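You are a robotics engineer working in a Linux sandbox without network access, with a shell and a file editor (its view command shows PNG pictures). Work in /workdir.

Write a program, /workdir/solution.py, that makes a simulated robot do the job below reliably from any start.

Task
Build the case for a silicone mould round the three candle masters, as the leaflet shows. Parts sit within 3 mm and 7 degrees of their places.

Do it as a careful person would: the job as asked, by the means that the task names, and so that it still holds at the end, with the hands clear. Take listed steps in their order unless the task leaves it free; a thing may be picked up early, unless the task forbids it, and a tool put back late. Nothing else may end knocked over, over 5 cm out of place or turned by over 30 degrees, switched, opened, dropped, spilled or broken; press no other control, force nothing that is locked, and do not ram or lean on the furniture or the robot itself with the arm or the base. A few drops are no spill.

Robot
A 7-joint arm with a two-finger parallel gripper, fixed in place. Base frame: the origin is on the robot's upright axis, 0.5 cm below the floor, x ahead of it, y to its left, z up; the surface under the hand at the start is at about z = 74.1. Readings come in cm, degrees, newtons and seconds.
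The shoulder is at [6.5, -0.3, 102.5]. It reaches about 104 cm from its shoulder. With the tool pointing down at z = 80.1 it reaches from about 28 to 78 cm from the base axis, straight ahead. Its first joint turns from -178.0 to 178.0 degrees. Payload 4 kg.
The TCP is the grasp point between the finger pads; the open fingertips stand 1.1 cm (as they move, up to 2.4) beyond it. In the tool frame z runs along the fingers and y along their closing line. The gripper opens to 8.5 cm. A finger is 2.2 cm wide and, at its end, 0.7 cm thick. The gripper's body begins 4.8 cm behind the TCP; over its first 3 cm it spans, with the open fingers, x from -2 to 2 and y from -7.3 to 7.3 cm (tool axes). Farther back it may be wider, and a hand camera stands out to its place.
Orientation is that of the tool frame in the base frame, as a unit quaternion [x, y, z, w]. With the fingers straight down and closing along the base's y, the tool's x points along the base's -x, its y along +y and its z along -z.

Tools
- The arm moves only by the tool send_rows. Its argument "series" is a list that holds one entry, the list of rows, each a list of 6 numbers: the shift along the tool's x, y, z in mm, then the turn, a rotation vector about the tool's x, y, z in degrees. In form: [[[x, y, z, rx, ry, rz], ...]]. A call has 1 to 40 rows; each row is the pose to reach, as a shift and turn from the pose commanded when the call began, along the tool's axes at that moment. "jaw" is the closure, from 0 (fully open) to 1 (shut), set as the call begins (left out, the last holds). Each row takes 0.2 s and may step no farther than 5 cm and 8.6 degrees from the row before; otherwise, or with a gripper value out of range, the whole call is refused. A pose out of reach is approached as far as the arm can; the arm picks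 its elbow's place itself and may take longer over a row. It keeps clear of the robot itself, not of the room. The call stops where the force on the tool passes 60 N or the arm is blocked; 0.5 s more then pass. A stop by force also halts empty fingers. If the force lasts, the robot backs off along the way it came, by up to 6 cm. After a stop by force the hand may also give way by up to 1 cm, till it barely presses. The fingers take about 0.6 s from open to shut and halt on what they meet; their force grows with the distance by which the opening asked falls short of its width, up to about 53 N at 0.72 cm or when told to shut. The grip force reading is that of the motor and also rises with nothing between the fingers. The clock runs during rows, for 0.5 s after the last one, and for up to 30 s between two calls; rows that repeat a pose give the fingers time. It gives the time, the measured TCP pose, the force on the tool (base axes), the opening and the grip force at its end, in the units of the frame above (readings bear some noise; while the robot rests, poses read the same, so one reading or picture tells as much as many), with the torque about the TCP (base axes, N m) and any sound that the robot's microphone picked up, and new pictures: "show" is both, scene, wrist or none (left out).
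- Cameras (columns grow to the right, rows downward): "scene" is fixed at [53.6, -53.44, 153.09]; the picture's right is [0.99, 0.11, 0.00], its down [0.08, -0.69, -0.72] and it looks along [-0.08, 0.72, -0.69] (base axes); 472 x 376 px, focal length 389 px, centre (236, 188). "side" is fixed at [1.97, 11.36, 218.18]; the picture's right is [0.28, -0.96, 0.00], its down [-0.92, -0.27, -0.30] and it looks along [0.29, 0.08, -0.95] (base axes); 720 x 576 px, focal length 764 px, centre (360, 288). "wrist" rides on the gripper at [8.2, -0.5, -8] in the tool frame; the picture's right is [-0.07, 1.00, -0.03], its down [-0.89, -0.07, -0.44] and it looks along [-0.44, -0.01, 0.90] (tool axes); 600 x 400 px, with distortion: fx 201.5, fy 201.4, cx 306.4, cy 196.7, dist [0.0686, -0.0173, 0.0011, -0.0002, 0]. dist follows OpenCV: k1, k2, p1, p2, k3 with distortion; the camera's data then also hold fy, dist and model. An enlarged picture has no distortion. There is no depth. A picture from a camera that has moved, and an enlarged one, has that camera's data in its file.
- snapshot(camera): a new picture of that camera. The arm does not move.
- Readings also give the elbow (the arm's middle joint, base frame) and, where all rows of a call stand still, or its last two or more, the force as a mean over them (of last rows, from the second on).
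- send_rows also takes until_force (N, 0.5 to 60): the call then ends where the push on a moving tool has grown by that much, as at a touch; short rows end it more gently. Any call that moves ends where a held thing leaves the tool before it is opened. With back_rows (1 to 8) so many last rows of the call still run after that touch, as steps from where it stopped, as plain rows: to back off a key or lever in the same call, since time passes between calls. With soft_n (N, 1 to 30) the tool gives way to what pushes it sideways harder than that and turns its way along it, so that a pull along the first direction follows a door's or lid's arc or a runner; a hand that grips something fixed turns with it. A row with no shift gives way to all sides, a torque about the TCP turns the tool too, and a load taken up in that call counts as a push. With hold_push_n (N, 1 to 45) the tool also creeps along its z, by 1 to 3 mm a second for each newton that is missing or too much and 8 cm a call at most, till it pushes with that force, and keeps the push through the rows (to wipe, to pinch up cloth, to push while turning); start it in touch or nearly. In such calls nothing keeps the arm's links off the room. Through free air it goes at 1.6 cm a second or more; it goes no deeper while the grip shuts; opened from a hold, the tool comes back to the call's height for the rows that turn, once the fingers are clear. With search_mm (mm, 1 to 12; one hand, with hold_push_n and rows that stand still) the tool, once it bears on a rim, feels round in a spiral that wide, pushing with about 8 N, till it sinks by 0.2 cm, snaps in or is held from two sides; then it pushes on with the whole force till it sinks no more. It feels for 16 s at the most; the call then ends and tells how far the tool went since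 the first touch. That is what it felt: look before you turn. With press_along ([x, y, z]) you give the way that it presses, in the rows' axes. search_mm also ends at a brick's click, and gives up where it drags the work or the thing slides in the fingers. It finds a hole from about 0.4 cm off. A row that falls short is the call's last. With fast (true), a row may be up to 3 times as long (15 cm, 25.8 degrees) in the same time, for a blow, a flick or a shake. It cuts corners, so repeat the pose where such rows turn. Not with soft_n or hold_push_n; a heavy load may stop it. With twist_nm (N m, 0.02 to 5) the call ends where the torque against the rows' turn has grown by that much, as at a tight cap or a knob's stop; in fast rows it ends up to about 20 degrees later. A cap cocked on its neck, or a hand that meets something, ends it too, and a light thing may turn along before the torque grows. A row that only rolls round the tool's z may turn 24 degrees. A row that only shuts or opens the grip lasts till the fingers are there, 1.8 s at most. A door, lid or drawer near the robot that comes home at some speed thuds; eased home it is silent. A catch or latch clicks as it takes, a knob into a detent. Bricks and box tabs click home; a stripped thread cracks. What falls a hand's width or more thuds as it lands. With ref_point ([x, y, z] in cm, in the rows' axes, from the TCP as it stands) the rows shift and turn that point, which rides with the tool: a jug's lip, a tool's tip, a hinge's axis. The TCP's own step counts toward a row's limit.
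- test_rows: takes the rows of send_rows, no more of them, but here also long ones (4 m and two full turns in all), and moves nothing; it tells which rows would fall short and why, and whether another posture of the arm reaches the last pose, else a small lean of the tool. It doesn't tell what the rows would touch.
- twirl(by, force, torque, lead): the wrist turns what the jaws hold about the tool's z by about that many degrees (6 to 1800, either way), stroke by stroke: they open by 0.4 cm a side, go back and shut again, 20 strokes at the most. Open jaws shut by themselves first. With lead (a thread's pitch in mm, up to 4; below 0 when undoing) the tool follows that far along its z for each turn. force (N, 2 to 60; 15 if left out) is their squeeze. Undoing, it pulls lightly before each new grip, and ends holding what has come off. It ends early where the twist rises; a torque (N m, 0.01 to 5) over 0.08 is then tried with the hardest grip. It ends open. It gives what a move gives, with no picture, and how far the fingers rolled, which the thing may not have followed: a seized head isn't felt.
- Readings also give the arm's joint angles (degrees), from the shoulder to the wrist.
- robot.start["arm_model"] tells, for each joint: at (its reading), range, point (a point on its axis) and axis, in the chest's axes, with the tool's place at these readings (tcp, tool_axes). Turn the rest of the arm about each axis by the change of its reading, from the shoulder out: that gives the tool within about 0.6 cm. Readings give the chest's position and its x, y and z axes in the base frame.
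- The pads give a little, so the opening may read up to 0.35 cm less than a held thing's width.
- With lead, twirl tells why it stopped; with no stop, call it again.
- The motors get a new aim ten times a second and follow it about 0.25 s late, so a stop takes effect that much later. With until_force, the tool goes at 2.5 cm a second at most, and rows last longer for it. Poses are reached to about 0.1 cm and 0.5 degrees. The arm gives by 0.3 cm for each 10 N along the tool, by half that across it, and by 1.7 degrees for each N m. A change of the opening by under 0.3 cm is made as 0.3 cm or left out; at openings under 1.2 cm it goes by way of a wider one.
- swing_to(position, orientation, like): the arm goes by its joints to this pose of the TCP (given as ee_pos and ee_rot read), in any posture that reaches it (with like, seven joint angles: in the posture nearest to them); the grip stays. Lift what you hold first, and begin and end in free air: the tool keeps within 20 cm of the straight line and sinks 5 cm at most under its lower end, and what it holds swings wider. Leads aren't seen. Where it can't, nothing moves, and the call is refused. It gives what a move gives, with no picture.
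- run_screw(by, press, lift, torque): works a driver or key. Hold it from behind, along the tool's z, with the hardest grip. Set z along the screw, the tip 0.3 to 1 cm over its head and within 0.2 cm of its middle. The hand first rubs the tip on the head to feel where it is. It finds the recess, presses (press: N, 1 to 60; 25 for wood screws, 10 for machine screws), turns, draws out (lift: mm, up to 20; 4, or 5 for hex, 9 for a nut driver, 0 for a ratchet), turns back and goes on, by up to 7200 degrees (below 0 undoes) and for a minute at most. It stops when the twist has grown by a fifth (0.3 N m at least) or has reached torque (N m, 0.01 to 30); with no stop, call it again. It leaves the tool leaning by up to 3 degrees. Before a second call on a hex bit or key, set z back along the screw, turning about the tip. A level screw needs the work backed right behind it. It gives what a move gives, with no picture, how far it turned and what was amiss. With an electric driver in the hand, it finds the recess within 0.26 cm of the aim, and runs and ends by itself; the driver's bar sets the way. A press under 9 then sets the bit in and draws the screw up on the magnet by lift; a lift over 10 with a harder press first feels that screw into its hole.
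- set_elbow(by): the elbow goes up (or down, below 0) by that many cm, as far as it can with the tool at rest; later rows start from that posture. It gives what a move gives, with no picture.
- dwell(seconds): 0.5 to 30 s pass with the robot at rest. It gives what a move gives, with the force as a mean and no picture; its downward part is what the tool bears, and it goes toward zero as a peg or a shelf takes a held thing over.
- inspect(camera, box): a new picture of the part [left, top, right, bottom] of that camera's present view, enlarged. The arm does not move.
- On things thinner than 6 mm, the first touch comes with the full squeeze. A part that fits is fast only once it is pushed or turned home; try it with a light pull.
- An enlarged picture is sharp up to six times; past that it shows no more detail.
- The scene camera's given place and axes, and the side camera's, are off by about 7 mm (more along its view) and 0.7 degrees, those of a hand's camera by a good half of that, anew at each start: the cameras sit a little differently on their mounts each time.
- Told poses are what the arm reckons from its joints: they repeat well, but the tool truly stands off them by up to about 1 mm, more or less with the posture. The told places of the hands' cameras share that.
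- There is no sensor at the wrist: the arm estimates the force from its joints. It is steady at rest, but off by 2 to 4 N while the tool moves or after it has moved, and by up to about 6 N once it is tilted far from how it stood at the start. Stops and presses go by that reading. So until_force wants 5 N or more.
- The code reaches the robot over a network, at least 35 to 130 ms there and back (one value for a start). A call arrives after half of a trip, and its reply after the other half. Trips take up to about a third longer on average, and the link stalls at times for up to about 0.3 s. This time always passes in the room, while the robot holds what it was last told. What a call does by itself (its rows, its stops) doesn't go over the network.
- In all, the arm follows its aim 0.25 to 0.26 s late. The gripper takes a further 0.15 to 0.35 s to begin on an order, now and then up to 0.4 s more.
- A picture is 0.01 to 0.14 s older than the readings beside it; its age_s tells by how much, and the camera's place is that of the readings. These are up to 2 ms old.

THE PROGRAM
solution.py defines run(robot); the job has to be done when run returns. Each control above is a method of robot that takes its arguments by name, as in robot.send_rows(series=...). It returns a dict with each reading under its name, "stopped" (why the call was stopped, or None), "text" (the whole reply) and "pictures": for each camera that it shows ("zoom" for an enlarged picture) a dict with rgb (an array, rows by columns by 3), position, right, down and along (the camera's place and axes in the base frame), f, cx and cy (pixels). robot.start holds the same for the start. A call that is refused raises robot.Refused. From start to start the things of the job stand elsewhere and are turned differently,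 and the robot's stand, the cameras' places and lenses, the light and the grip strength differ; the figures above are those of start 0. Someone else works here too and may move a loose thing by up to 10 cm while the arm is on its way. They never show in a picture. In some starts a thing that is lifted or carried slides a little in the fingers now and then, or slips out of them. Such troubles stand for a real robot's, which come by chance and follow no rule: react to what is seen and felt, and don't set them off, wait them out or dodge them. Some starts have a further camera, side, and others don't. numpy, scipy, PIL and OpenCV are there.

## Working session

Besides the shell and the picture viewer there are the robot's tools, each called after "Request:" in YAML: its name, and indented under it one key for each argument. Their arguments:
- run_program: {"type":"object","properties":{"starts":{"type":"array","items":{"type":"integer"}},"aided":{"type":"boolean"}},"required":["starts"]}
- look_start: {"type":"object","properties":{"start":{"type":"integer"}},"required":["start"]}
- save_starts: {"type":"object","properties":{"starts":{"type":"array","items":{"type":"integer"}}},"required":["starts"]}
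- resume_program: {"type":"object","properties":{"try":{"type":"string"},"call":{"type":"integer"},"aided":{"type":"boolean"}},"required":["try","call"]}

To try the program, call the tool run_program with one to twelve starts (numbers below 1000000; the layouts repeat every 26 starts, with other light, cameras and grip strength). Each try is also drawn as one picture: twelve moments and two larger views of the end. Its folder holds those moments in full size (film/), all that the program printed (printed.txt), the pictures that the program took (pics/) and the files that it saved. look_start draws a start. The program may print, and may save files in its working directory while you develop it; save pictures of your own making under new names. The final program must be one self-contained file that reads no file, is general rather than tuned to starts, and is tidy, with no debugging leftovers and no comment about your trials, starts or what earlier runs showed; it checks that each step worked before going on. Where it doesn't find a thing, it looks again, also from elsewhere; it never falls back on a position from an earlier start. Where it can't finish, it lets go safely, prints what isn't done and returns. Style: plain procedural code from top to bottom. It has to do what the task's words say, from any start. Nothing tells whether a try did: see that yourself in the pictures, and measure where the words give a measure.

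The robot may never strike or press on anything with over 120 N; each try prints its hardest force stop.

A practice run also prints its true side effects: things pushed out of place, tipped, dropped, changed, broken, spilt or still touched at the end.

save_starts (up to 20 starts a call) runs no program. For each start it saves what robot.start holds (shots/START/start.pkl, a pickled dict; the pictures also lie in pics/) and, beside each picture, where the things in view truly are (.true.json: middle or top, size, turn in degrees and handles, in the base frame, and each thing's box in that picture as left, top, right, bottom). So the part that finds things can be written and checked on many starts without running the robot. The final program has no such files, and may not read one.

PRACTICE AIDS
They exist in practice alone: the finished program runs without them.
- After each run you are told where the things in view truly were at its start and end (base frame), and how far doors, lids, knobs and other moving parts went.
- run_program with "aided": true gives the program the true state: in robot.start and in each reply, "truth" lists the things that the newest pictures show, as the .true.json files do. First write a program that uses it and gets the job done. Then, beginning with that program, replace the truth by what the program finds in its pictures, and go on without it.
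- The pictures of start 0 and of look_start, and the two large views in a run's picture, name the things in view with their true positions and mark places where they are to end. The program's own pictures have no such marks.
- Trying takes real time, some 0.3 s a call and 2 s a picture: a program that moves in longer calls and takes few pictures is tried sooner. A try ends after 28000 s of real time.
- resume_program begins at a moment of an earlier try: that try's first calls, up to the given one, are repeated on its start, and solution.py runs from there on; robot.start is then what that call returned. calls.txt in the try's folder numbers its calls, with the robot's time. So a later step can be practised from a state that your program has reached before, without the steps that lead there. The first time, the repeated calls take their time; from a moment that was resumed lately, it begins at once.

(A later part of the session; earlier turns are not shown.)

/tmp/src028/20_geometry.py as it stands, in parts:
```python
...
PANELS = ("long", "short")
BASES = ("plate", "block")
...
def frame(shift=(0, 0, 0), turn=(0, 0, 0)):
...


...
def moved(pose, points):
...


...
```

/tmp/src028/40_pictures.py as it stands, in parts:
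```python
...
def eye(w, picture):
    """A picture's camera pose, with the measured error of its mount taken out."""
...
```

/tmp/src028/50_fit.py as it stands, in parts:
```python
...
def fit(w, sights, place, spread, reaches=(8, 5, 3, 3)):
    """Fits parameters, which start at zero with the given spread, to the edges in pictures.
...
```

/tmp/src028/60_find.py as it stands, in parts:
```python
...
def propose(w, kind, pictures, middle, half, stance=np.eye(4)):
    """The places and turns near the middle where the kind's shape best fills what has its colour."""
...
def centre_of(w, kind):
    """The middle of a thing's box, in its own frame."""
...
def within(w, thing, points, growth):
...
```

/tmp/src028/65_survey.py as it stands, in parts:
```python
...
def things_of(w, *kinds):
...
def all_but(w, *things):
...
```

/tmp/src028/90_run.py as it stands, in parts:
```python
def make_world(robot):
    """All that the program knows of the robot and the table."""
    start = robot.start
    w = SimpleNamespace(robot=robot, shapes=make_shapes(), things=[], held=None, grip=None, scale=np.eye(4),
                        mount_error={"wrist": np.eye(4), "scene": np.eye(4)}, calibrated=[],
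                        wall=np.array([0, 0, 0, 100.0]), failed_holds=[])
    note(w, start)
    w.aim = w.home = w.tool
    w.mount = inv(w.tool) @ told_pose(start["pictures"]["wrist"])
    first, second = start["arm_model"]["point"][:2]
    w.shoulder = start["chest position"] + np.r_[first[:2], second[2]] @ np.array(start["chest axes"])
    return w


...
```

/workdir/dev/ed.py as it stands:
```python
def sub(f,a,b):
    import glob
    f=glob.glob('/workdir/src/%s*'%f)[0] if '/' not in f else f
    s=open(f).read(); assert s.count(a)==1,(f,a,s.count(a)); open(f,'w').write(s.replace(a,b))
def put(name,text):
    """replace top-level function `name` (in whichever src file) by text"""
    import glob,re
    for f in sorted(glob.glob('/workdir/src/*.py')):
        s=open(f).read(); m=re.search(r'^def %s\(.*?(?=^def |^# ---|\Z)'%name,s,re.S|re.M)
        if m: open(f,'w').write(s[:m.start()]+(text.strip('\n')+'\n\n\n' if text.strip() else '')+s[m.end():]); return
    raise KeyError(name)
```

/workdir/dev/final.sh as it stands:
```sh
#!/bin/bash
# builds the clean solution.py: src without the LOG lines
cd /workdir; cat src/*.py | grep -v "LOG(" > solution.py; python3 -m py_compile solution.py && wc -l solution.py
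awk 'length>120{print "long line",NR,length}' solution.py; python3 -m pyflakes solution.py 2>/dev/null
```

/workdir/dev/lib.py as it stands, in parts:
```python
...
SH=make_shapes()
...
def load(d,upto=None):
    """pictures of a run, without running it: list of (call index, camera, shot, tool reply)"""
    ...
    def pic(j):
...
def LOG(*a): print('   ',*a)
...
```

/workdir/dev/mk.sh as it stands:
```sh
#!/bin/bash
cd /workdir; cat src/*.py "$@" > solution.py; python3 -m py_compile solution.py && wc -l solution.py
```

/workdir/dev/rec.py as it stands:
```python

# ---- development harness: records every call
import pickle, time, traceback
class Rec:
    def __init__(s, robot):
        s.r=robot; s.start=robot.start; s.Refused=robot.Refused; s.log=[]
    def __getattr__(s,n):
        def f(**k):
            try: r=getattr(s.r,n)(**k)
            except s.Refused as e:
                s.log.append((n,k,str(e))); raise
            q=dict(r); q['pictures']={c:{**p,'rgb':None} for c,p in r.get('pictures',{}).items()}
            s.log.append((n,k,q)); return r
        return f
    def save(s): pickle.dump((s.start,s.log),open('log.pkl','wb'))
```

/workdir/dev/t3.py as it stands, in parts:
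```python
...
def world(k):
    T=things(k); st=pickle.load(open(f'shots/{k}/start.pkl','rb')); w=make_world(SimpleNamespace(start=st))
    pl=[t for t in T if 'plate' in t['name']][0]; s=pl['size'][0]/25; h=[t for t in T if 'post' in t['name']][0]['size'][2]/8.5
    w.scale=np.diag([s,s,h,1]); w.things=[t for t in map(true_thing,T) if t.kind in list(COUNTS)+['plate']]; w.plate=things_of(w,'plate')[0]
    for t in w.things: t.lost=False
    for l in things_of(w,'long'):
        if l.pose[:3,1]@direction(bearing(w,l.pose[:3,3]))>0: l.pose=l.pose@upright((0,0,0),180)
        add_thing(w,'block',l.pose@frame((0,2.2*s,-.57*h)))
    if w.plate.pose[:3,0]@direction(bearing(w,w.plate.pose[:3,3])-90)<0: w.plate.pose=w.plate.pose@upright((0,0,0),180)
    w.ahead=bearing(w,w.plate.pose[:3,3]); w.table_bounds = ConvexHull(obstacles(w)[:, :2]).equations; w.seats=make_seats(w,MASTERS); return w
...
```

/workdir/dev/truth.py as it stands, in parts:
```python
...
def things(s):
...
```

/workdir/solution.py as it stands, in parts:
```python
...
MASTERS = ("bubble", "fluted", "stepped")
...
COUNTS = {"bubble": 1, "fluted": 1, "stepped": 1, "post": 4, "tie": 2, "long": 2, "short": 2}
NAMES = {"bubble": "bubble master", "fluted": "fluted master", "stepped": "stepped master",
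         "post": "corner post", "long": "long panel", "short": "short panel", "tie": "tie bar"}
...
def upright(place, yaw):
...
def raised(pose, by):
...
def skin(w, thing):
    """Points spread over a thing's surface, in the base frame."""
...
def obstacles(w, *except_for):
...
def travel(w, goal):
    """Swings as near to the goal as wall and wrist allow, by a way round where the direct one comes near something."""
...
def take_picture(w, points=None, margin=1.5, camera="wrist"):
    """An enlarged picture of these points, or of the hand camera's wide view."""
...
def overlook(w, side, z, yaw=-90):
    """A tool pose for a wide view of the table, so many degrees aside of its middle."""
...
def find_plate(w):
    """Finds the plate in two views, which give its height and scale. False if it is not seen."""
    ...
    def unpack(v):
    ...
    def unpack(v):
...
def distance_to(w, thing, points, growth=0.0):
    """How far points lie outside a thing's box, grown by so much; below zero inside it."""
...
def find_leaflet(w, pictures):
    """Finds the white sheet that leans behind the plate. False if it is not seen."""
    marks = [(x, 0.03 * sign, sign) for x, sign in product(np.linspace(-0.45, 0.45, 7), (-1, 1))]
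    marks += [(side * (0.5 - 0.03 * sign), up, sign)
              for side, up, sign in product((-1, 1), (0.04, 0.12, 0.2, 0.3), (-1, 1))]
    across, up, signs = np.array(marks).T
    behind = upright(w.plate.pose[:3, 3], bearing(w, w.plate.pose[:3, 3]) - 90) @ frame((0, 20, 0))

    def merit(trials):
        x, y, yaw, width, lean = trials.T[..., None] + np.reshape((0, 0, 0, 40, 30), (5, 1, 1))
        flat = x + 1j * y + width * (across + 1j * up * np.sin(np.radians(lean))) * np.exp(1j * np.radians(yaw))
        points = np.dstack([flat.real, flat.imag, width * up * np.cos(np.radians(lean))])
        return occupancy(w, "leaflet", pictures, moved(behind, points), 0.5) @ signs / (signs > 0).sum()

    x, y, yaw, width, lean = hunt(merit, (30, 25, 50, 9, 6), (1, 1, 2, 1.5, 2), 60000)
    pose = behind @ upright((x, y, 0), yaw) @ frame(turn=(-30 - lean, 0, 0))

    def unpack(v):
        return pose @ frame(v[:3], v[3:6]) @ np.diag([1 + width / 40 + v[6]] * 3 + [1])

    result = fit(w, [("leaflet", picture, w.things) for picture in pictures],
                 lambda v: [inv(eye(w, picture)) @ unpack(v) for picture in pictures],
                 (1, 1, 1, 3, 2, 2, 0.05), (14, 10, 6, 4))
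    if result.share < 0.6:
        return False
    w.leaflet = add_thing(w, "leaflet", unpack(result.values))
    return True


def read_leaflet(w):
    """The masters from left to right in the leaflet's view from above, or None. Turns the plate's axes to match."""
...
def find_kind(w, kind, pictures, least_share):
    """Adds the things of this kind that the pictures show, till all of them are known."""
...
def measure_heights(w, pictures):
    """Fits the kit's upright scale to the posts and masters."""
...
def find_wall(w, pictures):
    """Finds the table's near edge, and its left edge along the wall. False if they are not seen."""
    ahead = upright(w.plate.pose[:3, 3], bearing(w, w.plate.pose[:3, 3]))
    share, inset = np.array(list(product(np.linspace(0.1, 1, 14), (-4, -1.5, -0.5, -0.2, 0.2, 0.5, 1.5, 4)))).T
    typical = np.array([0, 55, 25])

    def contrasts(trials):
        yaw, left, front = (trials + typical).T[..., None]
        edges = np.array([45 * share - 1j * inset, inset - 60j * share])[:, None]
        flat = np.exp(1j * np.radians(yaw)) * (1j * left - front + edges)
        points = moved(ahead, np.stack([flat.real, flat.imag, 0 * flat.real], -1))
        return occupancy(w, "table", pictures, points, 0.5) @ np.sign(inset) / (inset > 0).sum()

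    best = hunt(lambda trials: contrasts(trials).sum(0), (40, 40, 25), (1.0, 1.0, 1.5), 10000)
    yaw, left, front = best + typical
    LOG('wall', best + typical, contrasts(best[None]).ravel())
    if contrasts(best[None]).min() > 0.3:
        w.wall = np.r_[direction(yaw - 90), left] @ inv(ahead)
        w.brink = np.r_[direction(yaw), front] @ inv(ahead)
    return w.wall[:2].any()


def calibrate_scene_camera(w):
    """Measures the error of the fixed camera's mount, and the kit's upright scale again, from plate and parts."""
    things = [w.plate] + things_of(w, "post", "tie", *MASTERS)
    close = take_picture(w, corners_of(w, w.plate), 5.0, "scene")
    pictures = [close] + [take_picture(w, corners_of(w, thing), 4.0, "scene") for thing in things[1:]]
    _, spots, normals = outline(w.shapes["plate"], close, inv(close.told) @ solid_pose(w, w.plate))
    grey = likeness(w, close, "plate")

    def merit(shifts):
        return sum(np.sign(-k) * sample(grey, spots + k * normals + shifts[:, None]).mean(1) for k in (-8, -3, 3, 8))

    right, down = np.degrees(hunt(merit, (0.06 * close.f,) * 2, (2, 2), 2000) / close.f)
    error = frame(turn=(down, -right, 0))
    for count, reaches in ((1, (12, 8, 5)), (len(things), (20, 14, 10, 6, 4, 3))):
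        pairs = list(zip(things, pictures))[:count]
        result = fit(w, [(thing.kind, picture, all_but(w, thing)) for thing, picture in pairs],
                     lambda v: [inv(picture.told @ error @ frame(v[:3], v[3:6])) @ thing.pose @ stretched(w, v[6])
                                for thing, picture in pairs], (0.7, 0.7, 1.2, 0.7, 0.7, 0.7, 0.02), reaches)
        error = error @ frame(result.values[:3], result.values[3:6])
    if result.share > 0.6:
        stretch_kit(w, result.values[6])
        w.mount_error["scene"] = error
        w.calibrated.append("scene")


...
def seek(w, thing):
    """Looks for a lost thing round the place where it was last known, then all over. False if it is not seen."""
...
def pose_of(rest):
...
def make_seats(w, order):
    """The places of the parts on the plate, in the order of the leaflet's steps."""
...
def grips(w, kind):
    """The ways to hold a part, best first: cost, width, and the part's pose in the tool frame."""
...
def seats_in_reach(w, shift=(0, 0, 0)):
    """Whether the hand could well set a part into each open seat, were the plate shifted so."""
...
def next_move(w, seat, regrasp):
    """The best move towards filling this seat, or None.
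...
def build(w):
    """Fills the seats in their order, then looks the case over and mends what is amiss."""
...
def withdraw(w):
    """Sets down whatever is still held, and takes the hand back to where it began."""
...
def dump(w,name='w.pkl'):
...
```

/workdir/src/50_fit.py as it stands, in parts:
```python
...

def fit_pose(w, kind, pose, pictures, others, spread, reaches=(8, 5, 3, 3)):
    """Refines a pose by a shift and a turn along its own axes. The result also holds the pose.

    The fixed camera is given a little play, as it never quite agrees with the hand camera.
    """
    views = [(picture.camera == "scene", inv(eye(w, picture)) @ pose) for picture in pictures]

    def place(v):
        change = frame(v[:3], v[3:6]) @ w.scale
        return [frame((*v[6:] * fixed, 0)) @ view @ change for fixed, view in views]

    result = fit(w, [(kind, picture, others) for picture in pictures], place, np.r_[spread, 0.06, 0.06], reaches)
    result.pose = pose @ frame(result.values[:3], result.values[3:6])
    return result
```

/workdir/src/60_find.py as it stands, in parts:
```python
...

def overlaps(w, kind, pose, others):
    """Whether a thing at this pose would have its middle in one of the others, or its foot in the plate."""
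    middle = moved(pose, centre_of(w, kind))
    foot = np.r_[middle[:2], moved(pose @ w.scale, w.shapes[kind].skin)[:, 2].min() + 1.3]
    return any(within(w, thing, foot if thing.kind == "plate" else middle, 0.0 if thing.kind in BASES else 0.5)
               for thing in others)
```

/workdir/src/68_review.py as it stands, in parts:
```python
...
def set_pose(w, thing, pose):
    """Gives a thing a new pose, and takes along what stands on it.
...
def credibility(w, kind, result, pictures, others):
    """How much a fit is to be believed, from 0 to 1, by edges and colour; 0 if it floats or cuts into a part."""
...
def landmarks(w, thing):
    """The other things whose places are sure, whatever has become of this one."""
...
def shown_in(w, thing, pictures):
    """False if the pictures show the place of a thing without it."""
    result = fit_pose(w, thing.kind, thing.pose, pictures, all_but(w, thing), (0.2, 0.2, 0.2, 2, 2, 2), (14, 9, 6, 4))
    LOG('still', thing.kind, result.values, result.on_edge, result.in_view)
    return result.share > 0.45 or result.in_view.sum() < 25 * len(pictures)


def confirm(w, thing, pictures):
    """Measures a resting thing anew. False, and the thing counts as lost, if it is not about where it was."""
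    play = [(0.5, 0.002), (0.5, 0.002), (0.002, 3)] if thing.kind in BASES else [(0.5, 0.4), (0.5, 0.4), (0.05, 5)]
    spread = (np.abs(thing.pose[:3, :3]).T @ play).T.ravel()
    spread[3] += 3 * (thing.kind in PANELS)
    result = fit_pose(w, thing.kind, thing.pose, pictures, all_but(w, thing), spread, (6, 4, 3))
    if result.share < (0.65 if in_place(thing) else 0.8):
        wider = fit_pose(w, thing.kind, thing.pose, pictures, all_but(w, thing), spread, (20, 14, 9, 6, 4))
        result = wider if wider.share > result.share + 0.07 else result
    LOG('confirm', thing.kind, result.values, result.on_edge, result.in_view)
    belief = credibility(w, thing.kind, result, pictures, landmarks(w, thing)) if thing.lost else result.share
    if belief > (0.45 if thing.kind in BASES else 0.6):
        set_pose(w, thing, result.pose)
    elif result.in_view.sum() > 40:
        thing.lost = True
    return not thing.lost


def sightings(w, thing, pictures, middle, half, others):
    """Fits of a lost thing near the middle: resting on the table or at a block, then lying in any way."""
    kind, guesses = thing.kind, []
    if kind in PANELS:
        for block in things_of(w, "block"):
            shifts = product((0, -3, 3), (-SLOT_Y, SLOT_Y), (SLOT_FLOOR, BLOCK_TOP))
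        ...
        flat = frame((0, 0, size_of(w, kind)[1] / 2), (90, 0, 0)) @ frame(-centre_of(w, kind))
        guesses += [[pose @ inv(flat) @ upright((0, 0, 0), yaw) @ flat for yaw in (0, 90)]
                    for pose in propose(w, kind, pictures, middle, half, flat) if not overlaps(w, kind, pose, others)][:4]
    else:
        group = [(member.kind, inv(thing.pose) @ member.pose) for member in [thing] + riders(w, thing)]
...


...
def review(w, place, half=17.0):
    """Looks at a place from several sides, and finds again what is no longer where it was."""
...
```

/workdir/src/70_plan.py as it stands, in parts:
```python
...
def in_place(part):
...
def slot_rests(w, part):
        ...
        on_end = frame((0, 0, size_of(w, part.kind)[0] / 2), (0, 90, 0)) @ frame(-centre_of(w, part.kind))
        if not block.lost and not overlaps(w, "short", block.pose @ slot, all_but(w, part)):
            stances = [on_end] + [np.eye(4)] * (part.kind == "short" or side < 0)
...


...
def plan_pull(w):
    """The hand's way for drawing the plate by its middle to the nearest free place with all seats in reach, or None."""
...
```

```bash
cd /workdir && python3 - <<'E'
import sys; sys.path.insert(0,'dev')
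from ed import *
put('fit_pose','''
def fit_pose(w, kind, pose, pictures, others, spread, reaches=(8, 5, 3, 3)):
    """Refines a pose by a shift and a turn along its own axes. The result also holds the pose.

    Views never quite agree, so each has a little play, unless it is the hand camera's only one.
    """
    views = [inv(eye(w, picture)) @ pose for picture in pictures]
    play = [0.06 if picture.camera == "scene" or len(pictures) > 2 else 0.001 for picture in pictures]

    def place(v):
        change = frame(v[:3], v[3:6]) @ w.scale
        return [frame((x, y, 0)) @ view @ change for view, (x, y) in zip(views, v[6:].reshape(-1, 2))]

    result = fit(w, [(kind, picture, others) for picture in pictures], place,
                 np.r_[spread, np.repeat(play, 2)], reaches)
    result.pose = pose @ frame(result.values[:3], result.values[3:6])
    return result
''')
put('confirm','''
def confirm(w, thing, pictures):
    """Measures a resting thing anew. False, and the thing counts as lost, if it is not about where it was.

    A seated part is doubted less readily, and not at all while a tie bar closes it in.
    """
    play = [(0.5, 0.002), (0.5, 0.002), (0.002, 3)] if thing.kind in BASES else [(0.5, 0.4), (0.5, 0.4), (0.05, 5)]
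    spread = (np.abs(thing.pose[:3, :3]).T @ play).T.ravel()
    spread[3] += 3 * (thing.kind in PANELS)
    result = fit_pose(w, thing.kind, thing.pose, pictures, all_but(w, thing), spread, (6, 4, 3))
    seated = in_place(thing)
    closed_in = seated and thing.kind != "tie" and any(in_place(tie) for tie in things_of(w, "tie"))
    if result.share < (0.65 if seated else 0.8):
        wider = fit_pose(w, thing.kind, thing.pose, pictures, all_but(w, thing), spread, (20, 14, 9, 6, 4))
        result = wider if wider.share > result.share + 0.07 else result
    LOG('confirm', thing.kind, result.values[:6], result.on_edge, result.in_view)
    belief = credibility(w, thing.kind, result, pictures, landmarks(w, thing)) if thing.lost else result.share
    if belief > (0.45 if thing.kind in BASES else 0.5 if seated else 0.6):
        set_pose(w, thing, result.pose)
    elif result.in_view.sum() > (80 if seated else 40) and not closed_in:
        thing.lost = True
    return not thing.lost
''')
sub('68',"LOG('still', thing.kind, result.values,","LOG('still', thing.kind, result.values[:6],")
put('overlaps','''
def overlaps(w, kind, pose, others):
    """Whether a thing at this pose would have its middle in one of the others, or its foot in the plate.

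    All that lies behind the leaflet counts as a part of it.
    """
    middle = moved(pose, centre_of(w, kind))
    foot = np.r_[middle[:2], moved(pose @ w.scale, w.shapes[kind].skin)[:, 2].min() + 1.3]
    for leaflet in things_of(w, "leaflet"):
        across, behind, _ = moved(inv(leaflet.pose), middle)
        if abs(across) < 20 and behind > -1:
            return True
    return any(within(w, thing, foot if thing.kind == "plate" else middle, 0.0 if thing.kind in BASES else 0.5)
               for thing in others)
''')
E
cat > dev/t23.py <<'E'
# replays all reviews of logged runs offline: what ends lost / where things are found
from lib import *
import lib,re
for d in sorted(sum([glob.glob('runs/%s*'%r) for r in sys.argv[1:]],[])):
    L=open(d+'/log.txt').read(); w,pic,out,log=load(d)
    for n,place in re.findall(r'\[(\d+)\] REVIEW \[(.*?)\]',L)[:3 if d[-3:] not in('246','251') else 1]:
        n=int(n); vars(w).update(pickle.load(open(d+'/wr%d.pkl'%n,'rb'))); end=int(re.findall(r'\[%d\] REVIEW.*\n\[(\d+)\]'%n,L)[0]); held=w.held; w.held=None
        P=[pic(j) for j in range(len(out)) if n<=out[j][0]<end]; w.held=held; lib.look_round=lambda *a:P; S=[]; lib.LOG=lambda *a:S.append(a); t0=time.time()
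        review(w,np.array(place.split(),float)); old=re.findall(r'\[%d\] search (\w+ [\d.]+) \(?(?:array\(\[(.*?)\]|False)'%end,L)
        low=min([a[3].sum()/a[4].sum() for a in S if a[0]=='confirm' and a[4].sum()>40 and not any(b[0]=='search' and b[1]==a[1] for b in S)]+[1])
        print(d[5:8],d[-3:],n,'low %.2f'%low,[t.kind for t in w.things if t.lost] or '',*['%s %.2f %s'%(a[1],a[2],a[3] and a[3][0]) for a in S if a[0]=='search'],old or '','%.0fs'%(time.time()-t0),flush=True)
E
export OMP_NUM_THREADS=1 OPENBLAS_NUM_THREADS=1
python3 dev/t23.py 029 024 > /tmp/a.txt 2>&1 & python3 dev/t23.py 028 025_start20 025_start21[014] 025_start22[0134] > /tmp/b.txt 2>&1; wait; cat /tmp/a.txt /tmp/b.txt | cut -c1-190
```

```text
024 rt1 93 low 0.96  bubble 0.83 [16.37 59.67 80.15] [('bubble 0.83', '16.36, 59.67, 80.14')] 8s
024 rt1 164 low 0.95 ['fluted'] fluted 0.69 False [('fluted 0.69', '')] 1s
024 rt1 175 low 0.93 ['fluted'] fluted 0.69 False [('fluted 0.69', '')] 1s
024 t10 68 low 0.91  bubble 0.75 [38.61 46.07 76.77] [('bubble 0.69', '')] 3s
024 t10 70 low 0.99  bubble 0.72 [38.59 46.22 76.65] [('bubble 0.69', '')] 3s
024 t10 72 low 0.99 ['bubble'] bubble 0.69 False [('bubble 0.69', '')] 1s
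024 rt5 108 low 0.85  bubble 0.83 [43.24 31.32 67.29]  1s
024 rt5 154 low 1.00 ['fluted'] fluted 0.69 False [('fluted 0.69', '')] 1s
024 rt5 165 low 1.00 ['fluted'] fluted 0.69 False [('fluted 0.69', '')] 1s
024 rt8 68 low 0.91  bubble 0.88 [30.92 39.16 66.38] [('bubble 0.87', '30.92, 39.14, 66.37')] 9s
024 rt8 121 low 0.81  fluted 0.83 [38.08 63.29 67.13] [('fluted 0.83', '38.08, 63.29, 67.12')] 4s
024 rt8 255 low 0.79   1s
029 243 371 low 0.83   1s
029 244 350 low 0.74   1s
029 245 123 low 0.89  stepped 0.79 [24.45 44.4  75.08] [('stepped 0.79', '24.45, 44.4 , 75.08')] 6s
029 245 385 low 0.66   1s
029 246 365 low 0.85  [('short 0.71', '49.77, 74.46, 79.48')] 1s
029 247 362 low 0.76   1s
029 248 109 low 0.92  stepped 0.80 [ 7.15 59.19 78.24] [('stepped 0.8', ' 7.15, 59.19, 78.24')] 1s
029 248 367 low 0.85   1s
029 249 379 low 0.80   1s
029 250 350 low 0.85   1s
029 251 342 low 0.67  [('long 0.69', ''), ('tie 0.69', '')] 1s
029 252 205 low 0.76  post 0.84 [61.86 32.04 68.22] [('post 0.85', '61.82, 32.07, 68.29')] 3s
029 252 426 low 0.78   1s
029 253 349 low 0.78   1s
029 254 138 low 0.92  post 0.81 [51.87 19.7  69.1 ] [('post 0.8', '51.88, 19.71, 69.02')] 3s
029 254 371 low 0.87   1s
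025 208 131 low 0.99  post 0.84 [53.78 -4.71 78.42] [('post 0.84', '53.78, -4.7 , 78.42')] 1s
025 208 369 low 0.75   1s
025 210 77 low 0.93  bubble 0.85 [23.29 52.93 75.66] [('bubble 0.86', '23.29, 52.93, 75.67')] 2s
025 210 377 low 0.78   1s
025 211 347 low 0.84   1s
025 214 105 low 0.93  fluted 0.85 [-1.09 77.34 76.99] [('fluted 0.8', '-1.09, 77.31, 77.18')] 4s
025 214 152 low 1.00  stepped 0.84 [-12.64  58.72  76.98] [('stepped 0.84', '-12.64,  58.72,  76.98')] 0s
025 214 266 low 0.86  post 0.88 [55.16 22.25 78.63] [('post 0.88', '55.16, 22.25, 78.63')] 1s
025 220 345 low 0.85   1s
025 221 305 low 0.91  tie 0.91 [26.39 44.95 75.85] [('tie 0.91', '26.39, 44.95, 75.85')] 1s
025 221 361 low 0.81   1s
025 223 86 low 0.95  fluted 0.81 [ 7.1  64.54 76.92] [('fluted 0.8', ' 7.1 , 64.54, 76.92')] 1s
025 223 363 low 0.87   1s
025 224 356 low 0.83   1s
028 222 360 low 0.78   1s
028 229 356 low 0.84   1s
028 233 353 low 0.77   1s
028 234 342 low 0.85   1s
028 235 340 low 0.88   1s
028 236 345 low 0.88   1s
028 237 359 low 0.82   1s
028 238 352 low 0.89   1s
028 239 363 low 0.80   1s
028 240 321 low 1.00  tie 0.80 [63.37  5.43 75.42] [('tie 0.81', '63.37,  5.43, 75.42')] 1s
028 240 375 low 0.76   1s
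028 241 332 low 0.94  tie 0.86 [19.49 67.77 73.11] [('tie 0.86', '19.49, 67.77, 73.11')] 1s
028 241 366 low 0.76   1s
028 242 348 low 0.81   1s
```

```bash
cd /workdir; cat > dev/slips.py <<'E'
import sys,glob,pickle,re,numpy as np
N=0
for d in sorted(sum([glob.glob('/workdir/runs/%s_start*'%r) for r in sys.argv[1:]],[])):
    start,log=pickle.load(open(d+'/log.pkl','rb')); L=open(d+'/log.txt').read(); plans=[(int(a),b) for a,b in re.findall(r'\[(\d+)\] == (\w+)',L)]; N+=1; out=[]
    for i,(n,k,r) in enumerate(log):
        if not isinstance(r,str) and 'left the tool' in (r.get('stopped') or ''):
            p=[p for p in plans if p[0]<=i][-1]; s=[m for m in re.findall(r'\[(\d+)\] search %s \S+ (.*)'%p[1],L) if i<int(m[0])<i+20]
            out.append('%s@%d+%d %s g%.1f %s'%(p[1],i,i-p[0],n[:5],r['finger_gap'],re.sub(r'\s+','',s[0][1].split('array')[-1])[1:-2] if s else '-'))
    if out: print(d[-12:],out)
print(N)
E
python3 dev/slips.py 025 027 028 029
```

```text
025_start208 ['post@127+7 send_ g0.0 [0.,0.,1.]']
025_start214 ['fluted@101+7 send_ g2.9 [0.01,0.01,1.]', 'post@262+7 send_ g0.0 [0.,0.,1.]']
025_start215 ['post@189+7 send_ g0.0 [0.,0.,1.]']
025_start219 ['post@165+10 swing g0.0 -']
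027_start217 ['bubble@79+11 swing g0.5 [-0.,-0.,1.]']
027_start222 ['post@174+7 send_ g0.0 [0.,0.,1.]']
027_start233 ['post@157+10 swing g0.0 [0.01,1.,-0.01]', 'post@614+7 send_ g0.0 [0.01,1.,-0.]', 'post@658+8 send_ g0.0 [0.,0.,1.]']
028_start240 ['tie@317+7 send_ g0.0 [0.,0.,1.]']
029_start245 ['stepped@119+7 send_ g3.5 [-0.01,-0.01,1.]']
029_start252 ['post@201+7 send_ g0.0 [0.01,1.,0.]', 'post@235+6 send_ g1.9 -']
029_start254 ['post@134+10 swing g0.0 [0.,0.,1.]']
48
```

```bash
cd /workdir && python3 - <<'E'
import sys; sys.path.insert(0,'dev')
from ed import *
sub('90','''things=[], held=None, grip=None, scale=np.eye(4),
                        mount_error={"wrist": np.eye(4), "scene": np.eye(4)}, calibrated=[],
''','''things=[], seats=[], held=None, grip=None,
                        scale=np.eye(4), mount_error={"wrist": np.eye(4), "scene": np.eye(4)}, calibrated=[],
''')
put('run','''
def prepare(w):
    """Finds the things, calibrates the cameras and reads the leaflet. Gives the name of what it misses, or None."""
    if not find_plate(w):
        return "plate"
    survey(w)
    if w.brink is None:
        return "table's edge"
    order = read_leaflet(w) if things_of(w, "leaflet") else None
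    if order is None:
        return "leaflet's view from above"
    calibrate_scene_camera(w)
    w.seats = make_seats(w, order)
    w.table_bounds = ConvexHull(obstacles(w)[:, :2]).equations
    w.easy_grips = {kind: [grip for grip in grips(w, kind) if grip.cost < 6] for kind in COUNTS}
    for kind in unknown_parts(w):
        if not seek(w, add_thing(w, kind, raised(w.plate.pose, -50), lost=True)):
            return NAMES[kind]
    LOG(order, w.calibrated, np.diag(w.scale), dump(w, 'w0.pkl'))
    return None


def run(robot):
    w = make_world(robot)
    try:
        missing = prepare(w)
        if missing is None:
            build(w)
        else:
            print("Nothing is built. Not found:", missing)
    except (robot.Refused, ValueError) as problem:
        print("The work is broken off:", problem)
    withdraw(w)
    undone = [NAMES[kind] for kind, count in COUNTS.items() if sum(map(in_place, things_of(w, kind))) < count]
    print("Not in place: " + ", ".join(undone) if undone else "The case is built.")
''')
sub('90','wall=np.array([0, 0, 0, 100.0]), failed_holds=[])','wall=np.array([0, 0, 0, 100.0]), brink=None, failed_holds=[])')
put('add_thing','''
def add_thing(w, kind, pose, lost=False):
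    w.things.append(SimpleNamespace(kind=kind, pose=pose, seat=None, lost=lost, begun=False))
    return w.things[-1]
''')
put('survey','''
def unknown_parts(w):
    """The kinds of the parts that have not been seen yet, once for each part."""
    return [kind for kind, count in COUNTS.items() for _ in range(count - len(things_of(w, kind)))]


def survey(w):
    """Looks over the table for its edges, the leaflet and the parts, from further sides while something is missing."""
    pictures = []
    for yaw, sides, height, least_share in ((-90, range(-62, 44, 15), 31, 0.66), (90, range(-40, 51, 15), 33, 0.64),
                                            (-120, range(-60, 49, 12), 29, 0.6)):
        latest = [take_picture(w) for side in sides if travel(w, overlook(w, side, w.plate.pose[2, 3] + height, yaw))]
        pictures += latest
        batches = [pictures] + [latest] * (0 < len(latest) < len(pictures))
        find_wall(w, pictures)
        if not things_of(w, "leaflet"):
            find_leaflet(w, pictures)
        for batch, kind in product(batches, MASTERS + ("post",)):
            find_kind(w, kind, batch, least_share)
        if things_of(w, "post"):
            measure_heights(w, pictures)
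        for batch, kind in product(batches, ("long", "block", "short", "tie")):
            find_kind(w, kind, batch, least_share)
        if w.brink is not None and things_of(w, "leaflet") and not unknown_parts(w):
            return
''')
sub('65','''and its left edge along the wall. False if they are not seen."""''','''and its left edge along the wall, if the pictures show them."""''')
sub('65','''    return w.wall[:2].any()
''','')
sub('62','''behind the plate. False if it is not seen."""''','''behind the plate, if the pictures show it."""''')
sub('62','''    if result.share < 0.6:
        return False
    w.leaflet = add_thing(w, "leaflet", unpack(result.values))
    return True
''','''    if result.share > 0.6:
        w.leaflet = add_thing(w, "leaflet", unpack(result.values))
''')
E
sed -i -e :a -e '/^\n*$/{$d;N;ba' -e '}' src/90_run.py; dev/final.sh; awk 'length>120' solution.py
cat > dev/t24.py <<'E'
# planner on shuffled layouts (from logged worlds): random turns, swapped places, small shifts
from t3 import *
import lib; lib.LOG=lambda *a:0
D={int(d.split('start')[1].split('/')[0])%26:d for d in sorted(glob.glob('runs/02[5-9]*/w0.pkl')+glob.glob('runs/03*/w0.pkl'))}
def shuffled(seed):
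    rng=np.random.default_rng(seed); w=SimpleNamespace(**pickle.load(open(D[sorted(D)[seed%len(D)]],'rb'))); w.shapes=SH
    w.easy_grips={kind:[g for g in grips(w,kind) if g.cost<6] for kind in COUNTS}
    loose=things_of(w,'post','tie',*MASTERS)
    def free(t): s=skin(w,t); return min(distance_to(w,o,s).min() for o in all_but(w,t))>1.3 and (s@w.wall[:3]).min()+w.wall[3]>3 and norm((t.pose[:3,3]-w.shoulder)[:2])<88
    for _ in range(60):
        a,b=[loose[i] for i in rng.choice(len(loose),2)]; pa,pb=a.pose,b.pose
        a.pose=upright(pb[:3,3]+(*rng.normal(0,.7,2),0),rng.uniform(0,360)); b.pose=upright(pa[:3,3]+(*rng.normal(0,.7,2),0),rng.uniform(0,360))
        if not(free(a) and free(b)): a.pose,b.pose=pa,pb
    for _ in range(5):
        p=w.plate.pose; w.plate.pose=p@upright((0,0,0),rng.uniform(-90,90))
        if free(w.plate): break
        w.plate.pose=p
    return w
if __name__=='__main__':
  for seed in range(*map(int,sys.argv[1:])):
    w=shuffled(seed); out=''; t0=time.time()
    if not seats_in_reach(w): out+=' PULL'
    for seat in w.seats:
        for n in range(6):
            pl=next_move(w,seat,False)
            if pl is None:
                p=[p for p in things_of(w,seat.kind) if not in_place(p)][0]; out+=' %s:NONE(r%d,wall%d)'%(seat.kind,norm((p.pose[:3,3]-w.shoulder)[:2]),w.wall@p.pose[:,3]); set_pose(w,p,pose_of(seat)); break
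            pl.part.begun=True
            if pl.rest is not seat or pl.cost>15: out+=' %s:%s%.0f'%(pl.part.kind,'' if pl.rest is seat else 'slide' if pl.rest is None else 'via',pl.cost)
            set_pose(w,pl.part,pl.goal if pl.rest is None else pose_of(pl.rest))
            if pl.rest is seat: break
        else: out+=' LOOP'
    print(seed,out,flush=True)
E
export OMP_NUM_THREADS=1 OPENBLAS_NUM_THREADS=1
timeout 550 python3 dev/t24.py 0 78 > /tmp/a.txt 2>&1 & timeout 550 python3 dev/t24.py 78 156 > /tmp/b.txt 2>&1; wait; cat /tmp/a.txt /tmp/b.txt | wc -l;  cat /tmp/a.txt /tmp/b.txt | grep -E "[a-zA-Z]" | tr '\n' ';'
```

```text
1923 solution.py
long line 676 121
long line 956 123
long line 1188 122
long line 1291 121
            merit = near * (inside[..., 0] / inner.prod() + (total - inside)[..., 1] / (outer.prod() - inner.prod())) / 2
            pose = frame(grid[peak] + best[:3], Rotation.from_euler("ZYX", best[3:], degrees=True).as_rotvec(degrees=True))
                    for pose in propose(w, kind, pictures, middle, half, flat) if not overlaps(w, kind, pose, others)][:4]
    stances = [(0, 0, 0), (0, 90, 0)] + {"post": []}.get(part.kind, [(0, 22, 0) if part.kind in MASTERS else (90, 0, 0)])
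156
2  PULL tie:via3 short:NONE(r71,wall83) tie:NONE(r41,wall76);4  PULL short:NONE(r68,wall93);14  PULL tie:via4 short:NONE(r64,wall75);52  PULL short:NONE(r66,wall25);66  PULL tie:via3 short:NONE(r64,wall75) tie:NONE(r61,wall93);92  stepped:18;101  tie:19;106  PULL tie:via3 short:NONE(r71,wall83) tie:NONE(r66,wall101);118  bubble:16;132  PULL short:NONE(r71,wall83) tie:NONE(r68,wall103);144  bubble:slide24;
```

```bash
cd /workdir && python3 - <<'E'
import sys; sys.path.insert(0,'dev')
from ed import *
sub('55','''            merit = near * (inside[..., 0] / inner.prod() + (total - inside)[..., 1] / (outer.prod() - inner.prod())) / 2
''','''            border = (total - inside)[..., 1] / (outer.prod() - inner.prod())
            merit = near * (inside[..., 0] / inner.prod() + border) / 2
''')
sub('63','''            pose = frame(grid[peak] + best[:3], Rotation.from_euler("ZYX", best[3:], degrees=True).as_rotvec(degrees=True))
''','''            turn = Rotation.from_euler("ZYX", best[3:], degrees=True)
            pose = frame(grid[peak] + best[:3], turn.as_rotvec(degrees=True))
''')
sub('68','''        guesses += [[pose @ inv(flat) @ upright((0, 0, 0), yaw) @ flat for yaw in (0, 90)]
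                    for pose in propose(w, kind, pictures, middle, half, flat) if not overlaps(w, kind, pose, others)][:4]
''','''        poses = [pose for pose in propose(w, kind, pictures, middle, half, flat) if not overlaps(w, kind, pose, others)]
        guesses += [[pose @ inv(flat) @ upright((0, 0, 0), yaw) @ flat for yaw in (0, 90)] for pose in poses[:4]]
''')
sub('70','''    stances = [(0, 0, 0), (0, 90, 0)] + {"post": []}.get(part.kind, [(0, 22, 0) if part.kind in MASTERS else (90, 0, 0)])
''','''    stances = [(0, 0, 0), (0, 90, 0)]
    if part.kind != "post":
        stances.append((0, 22, 0) if part.kind in MASTERS else (90, 0, 0))
''')
E
python3 - <<'E'
import sys; sys.path.insert(0,'dev')
from t24 import *
for s in (2,4,14,52,66,106,132):
    w=shuffled(s); t0=time.time(); way=plan_pull(w); print(s,way and (way[3]-way[2])[:2,3],'leaflet gap %.1f'%KDTree(skin(w,w.leaflet)).query(skin(w,w.plate))[0].min(),'%.0fs'%(time.time()-t0))
E
dev/final.sh; dev/mk.sh dev/rec.py dev/h4.py
```

```text
2 [-7.23  3.43] leaflet gap 5.1 5s
4 [-1.99 -2.25] leaflet gap 6.4 0s
14 [-1.58 -2.55] leaflet gap 9.2 0s
52 [-2.75 -1.2 ] leaflet gap 4.6 0s
66 [-1.58 -2.55] leaflet gap 8.9 0s
106 [ 1.14 -4.35] leaflet gap 5.1 3s
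132 [-5.97  0.56] leaflet gap 5.2 6s
1927 solution.py
1995 solution.py
```

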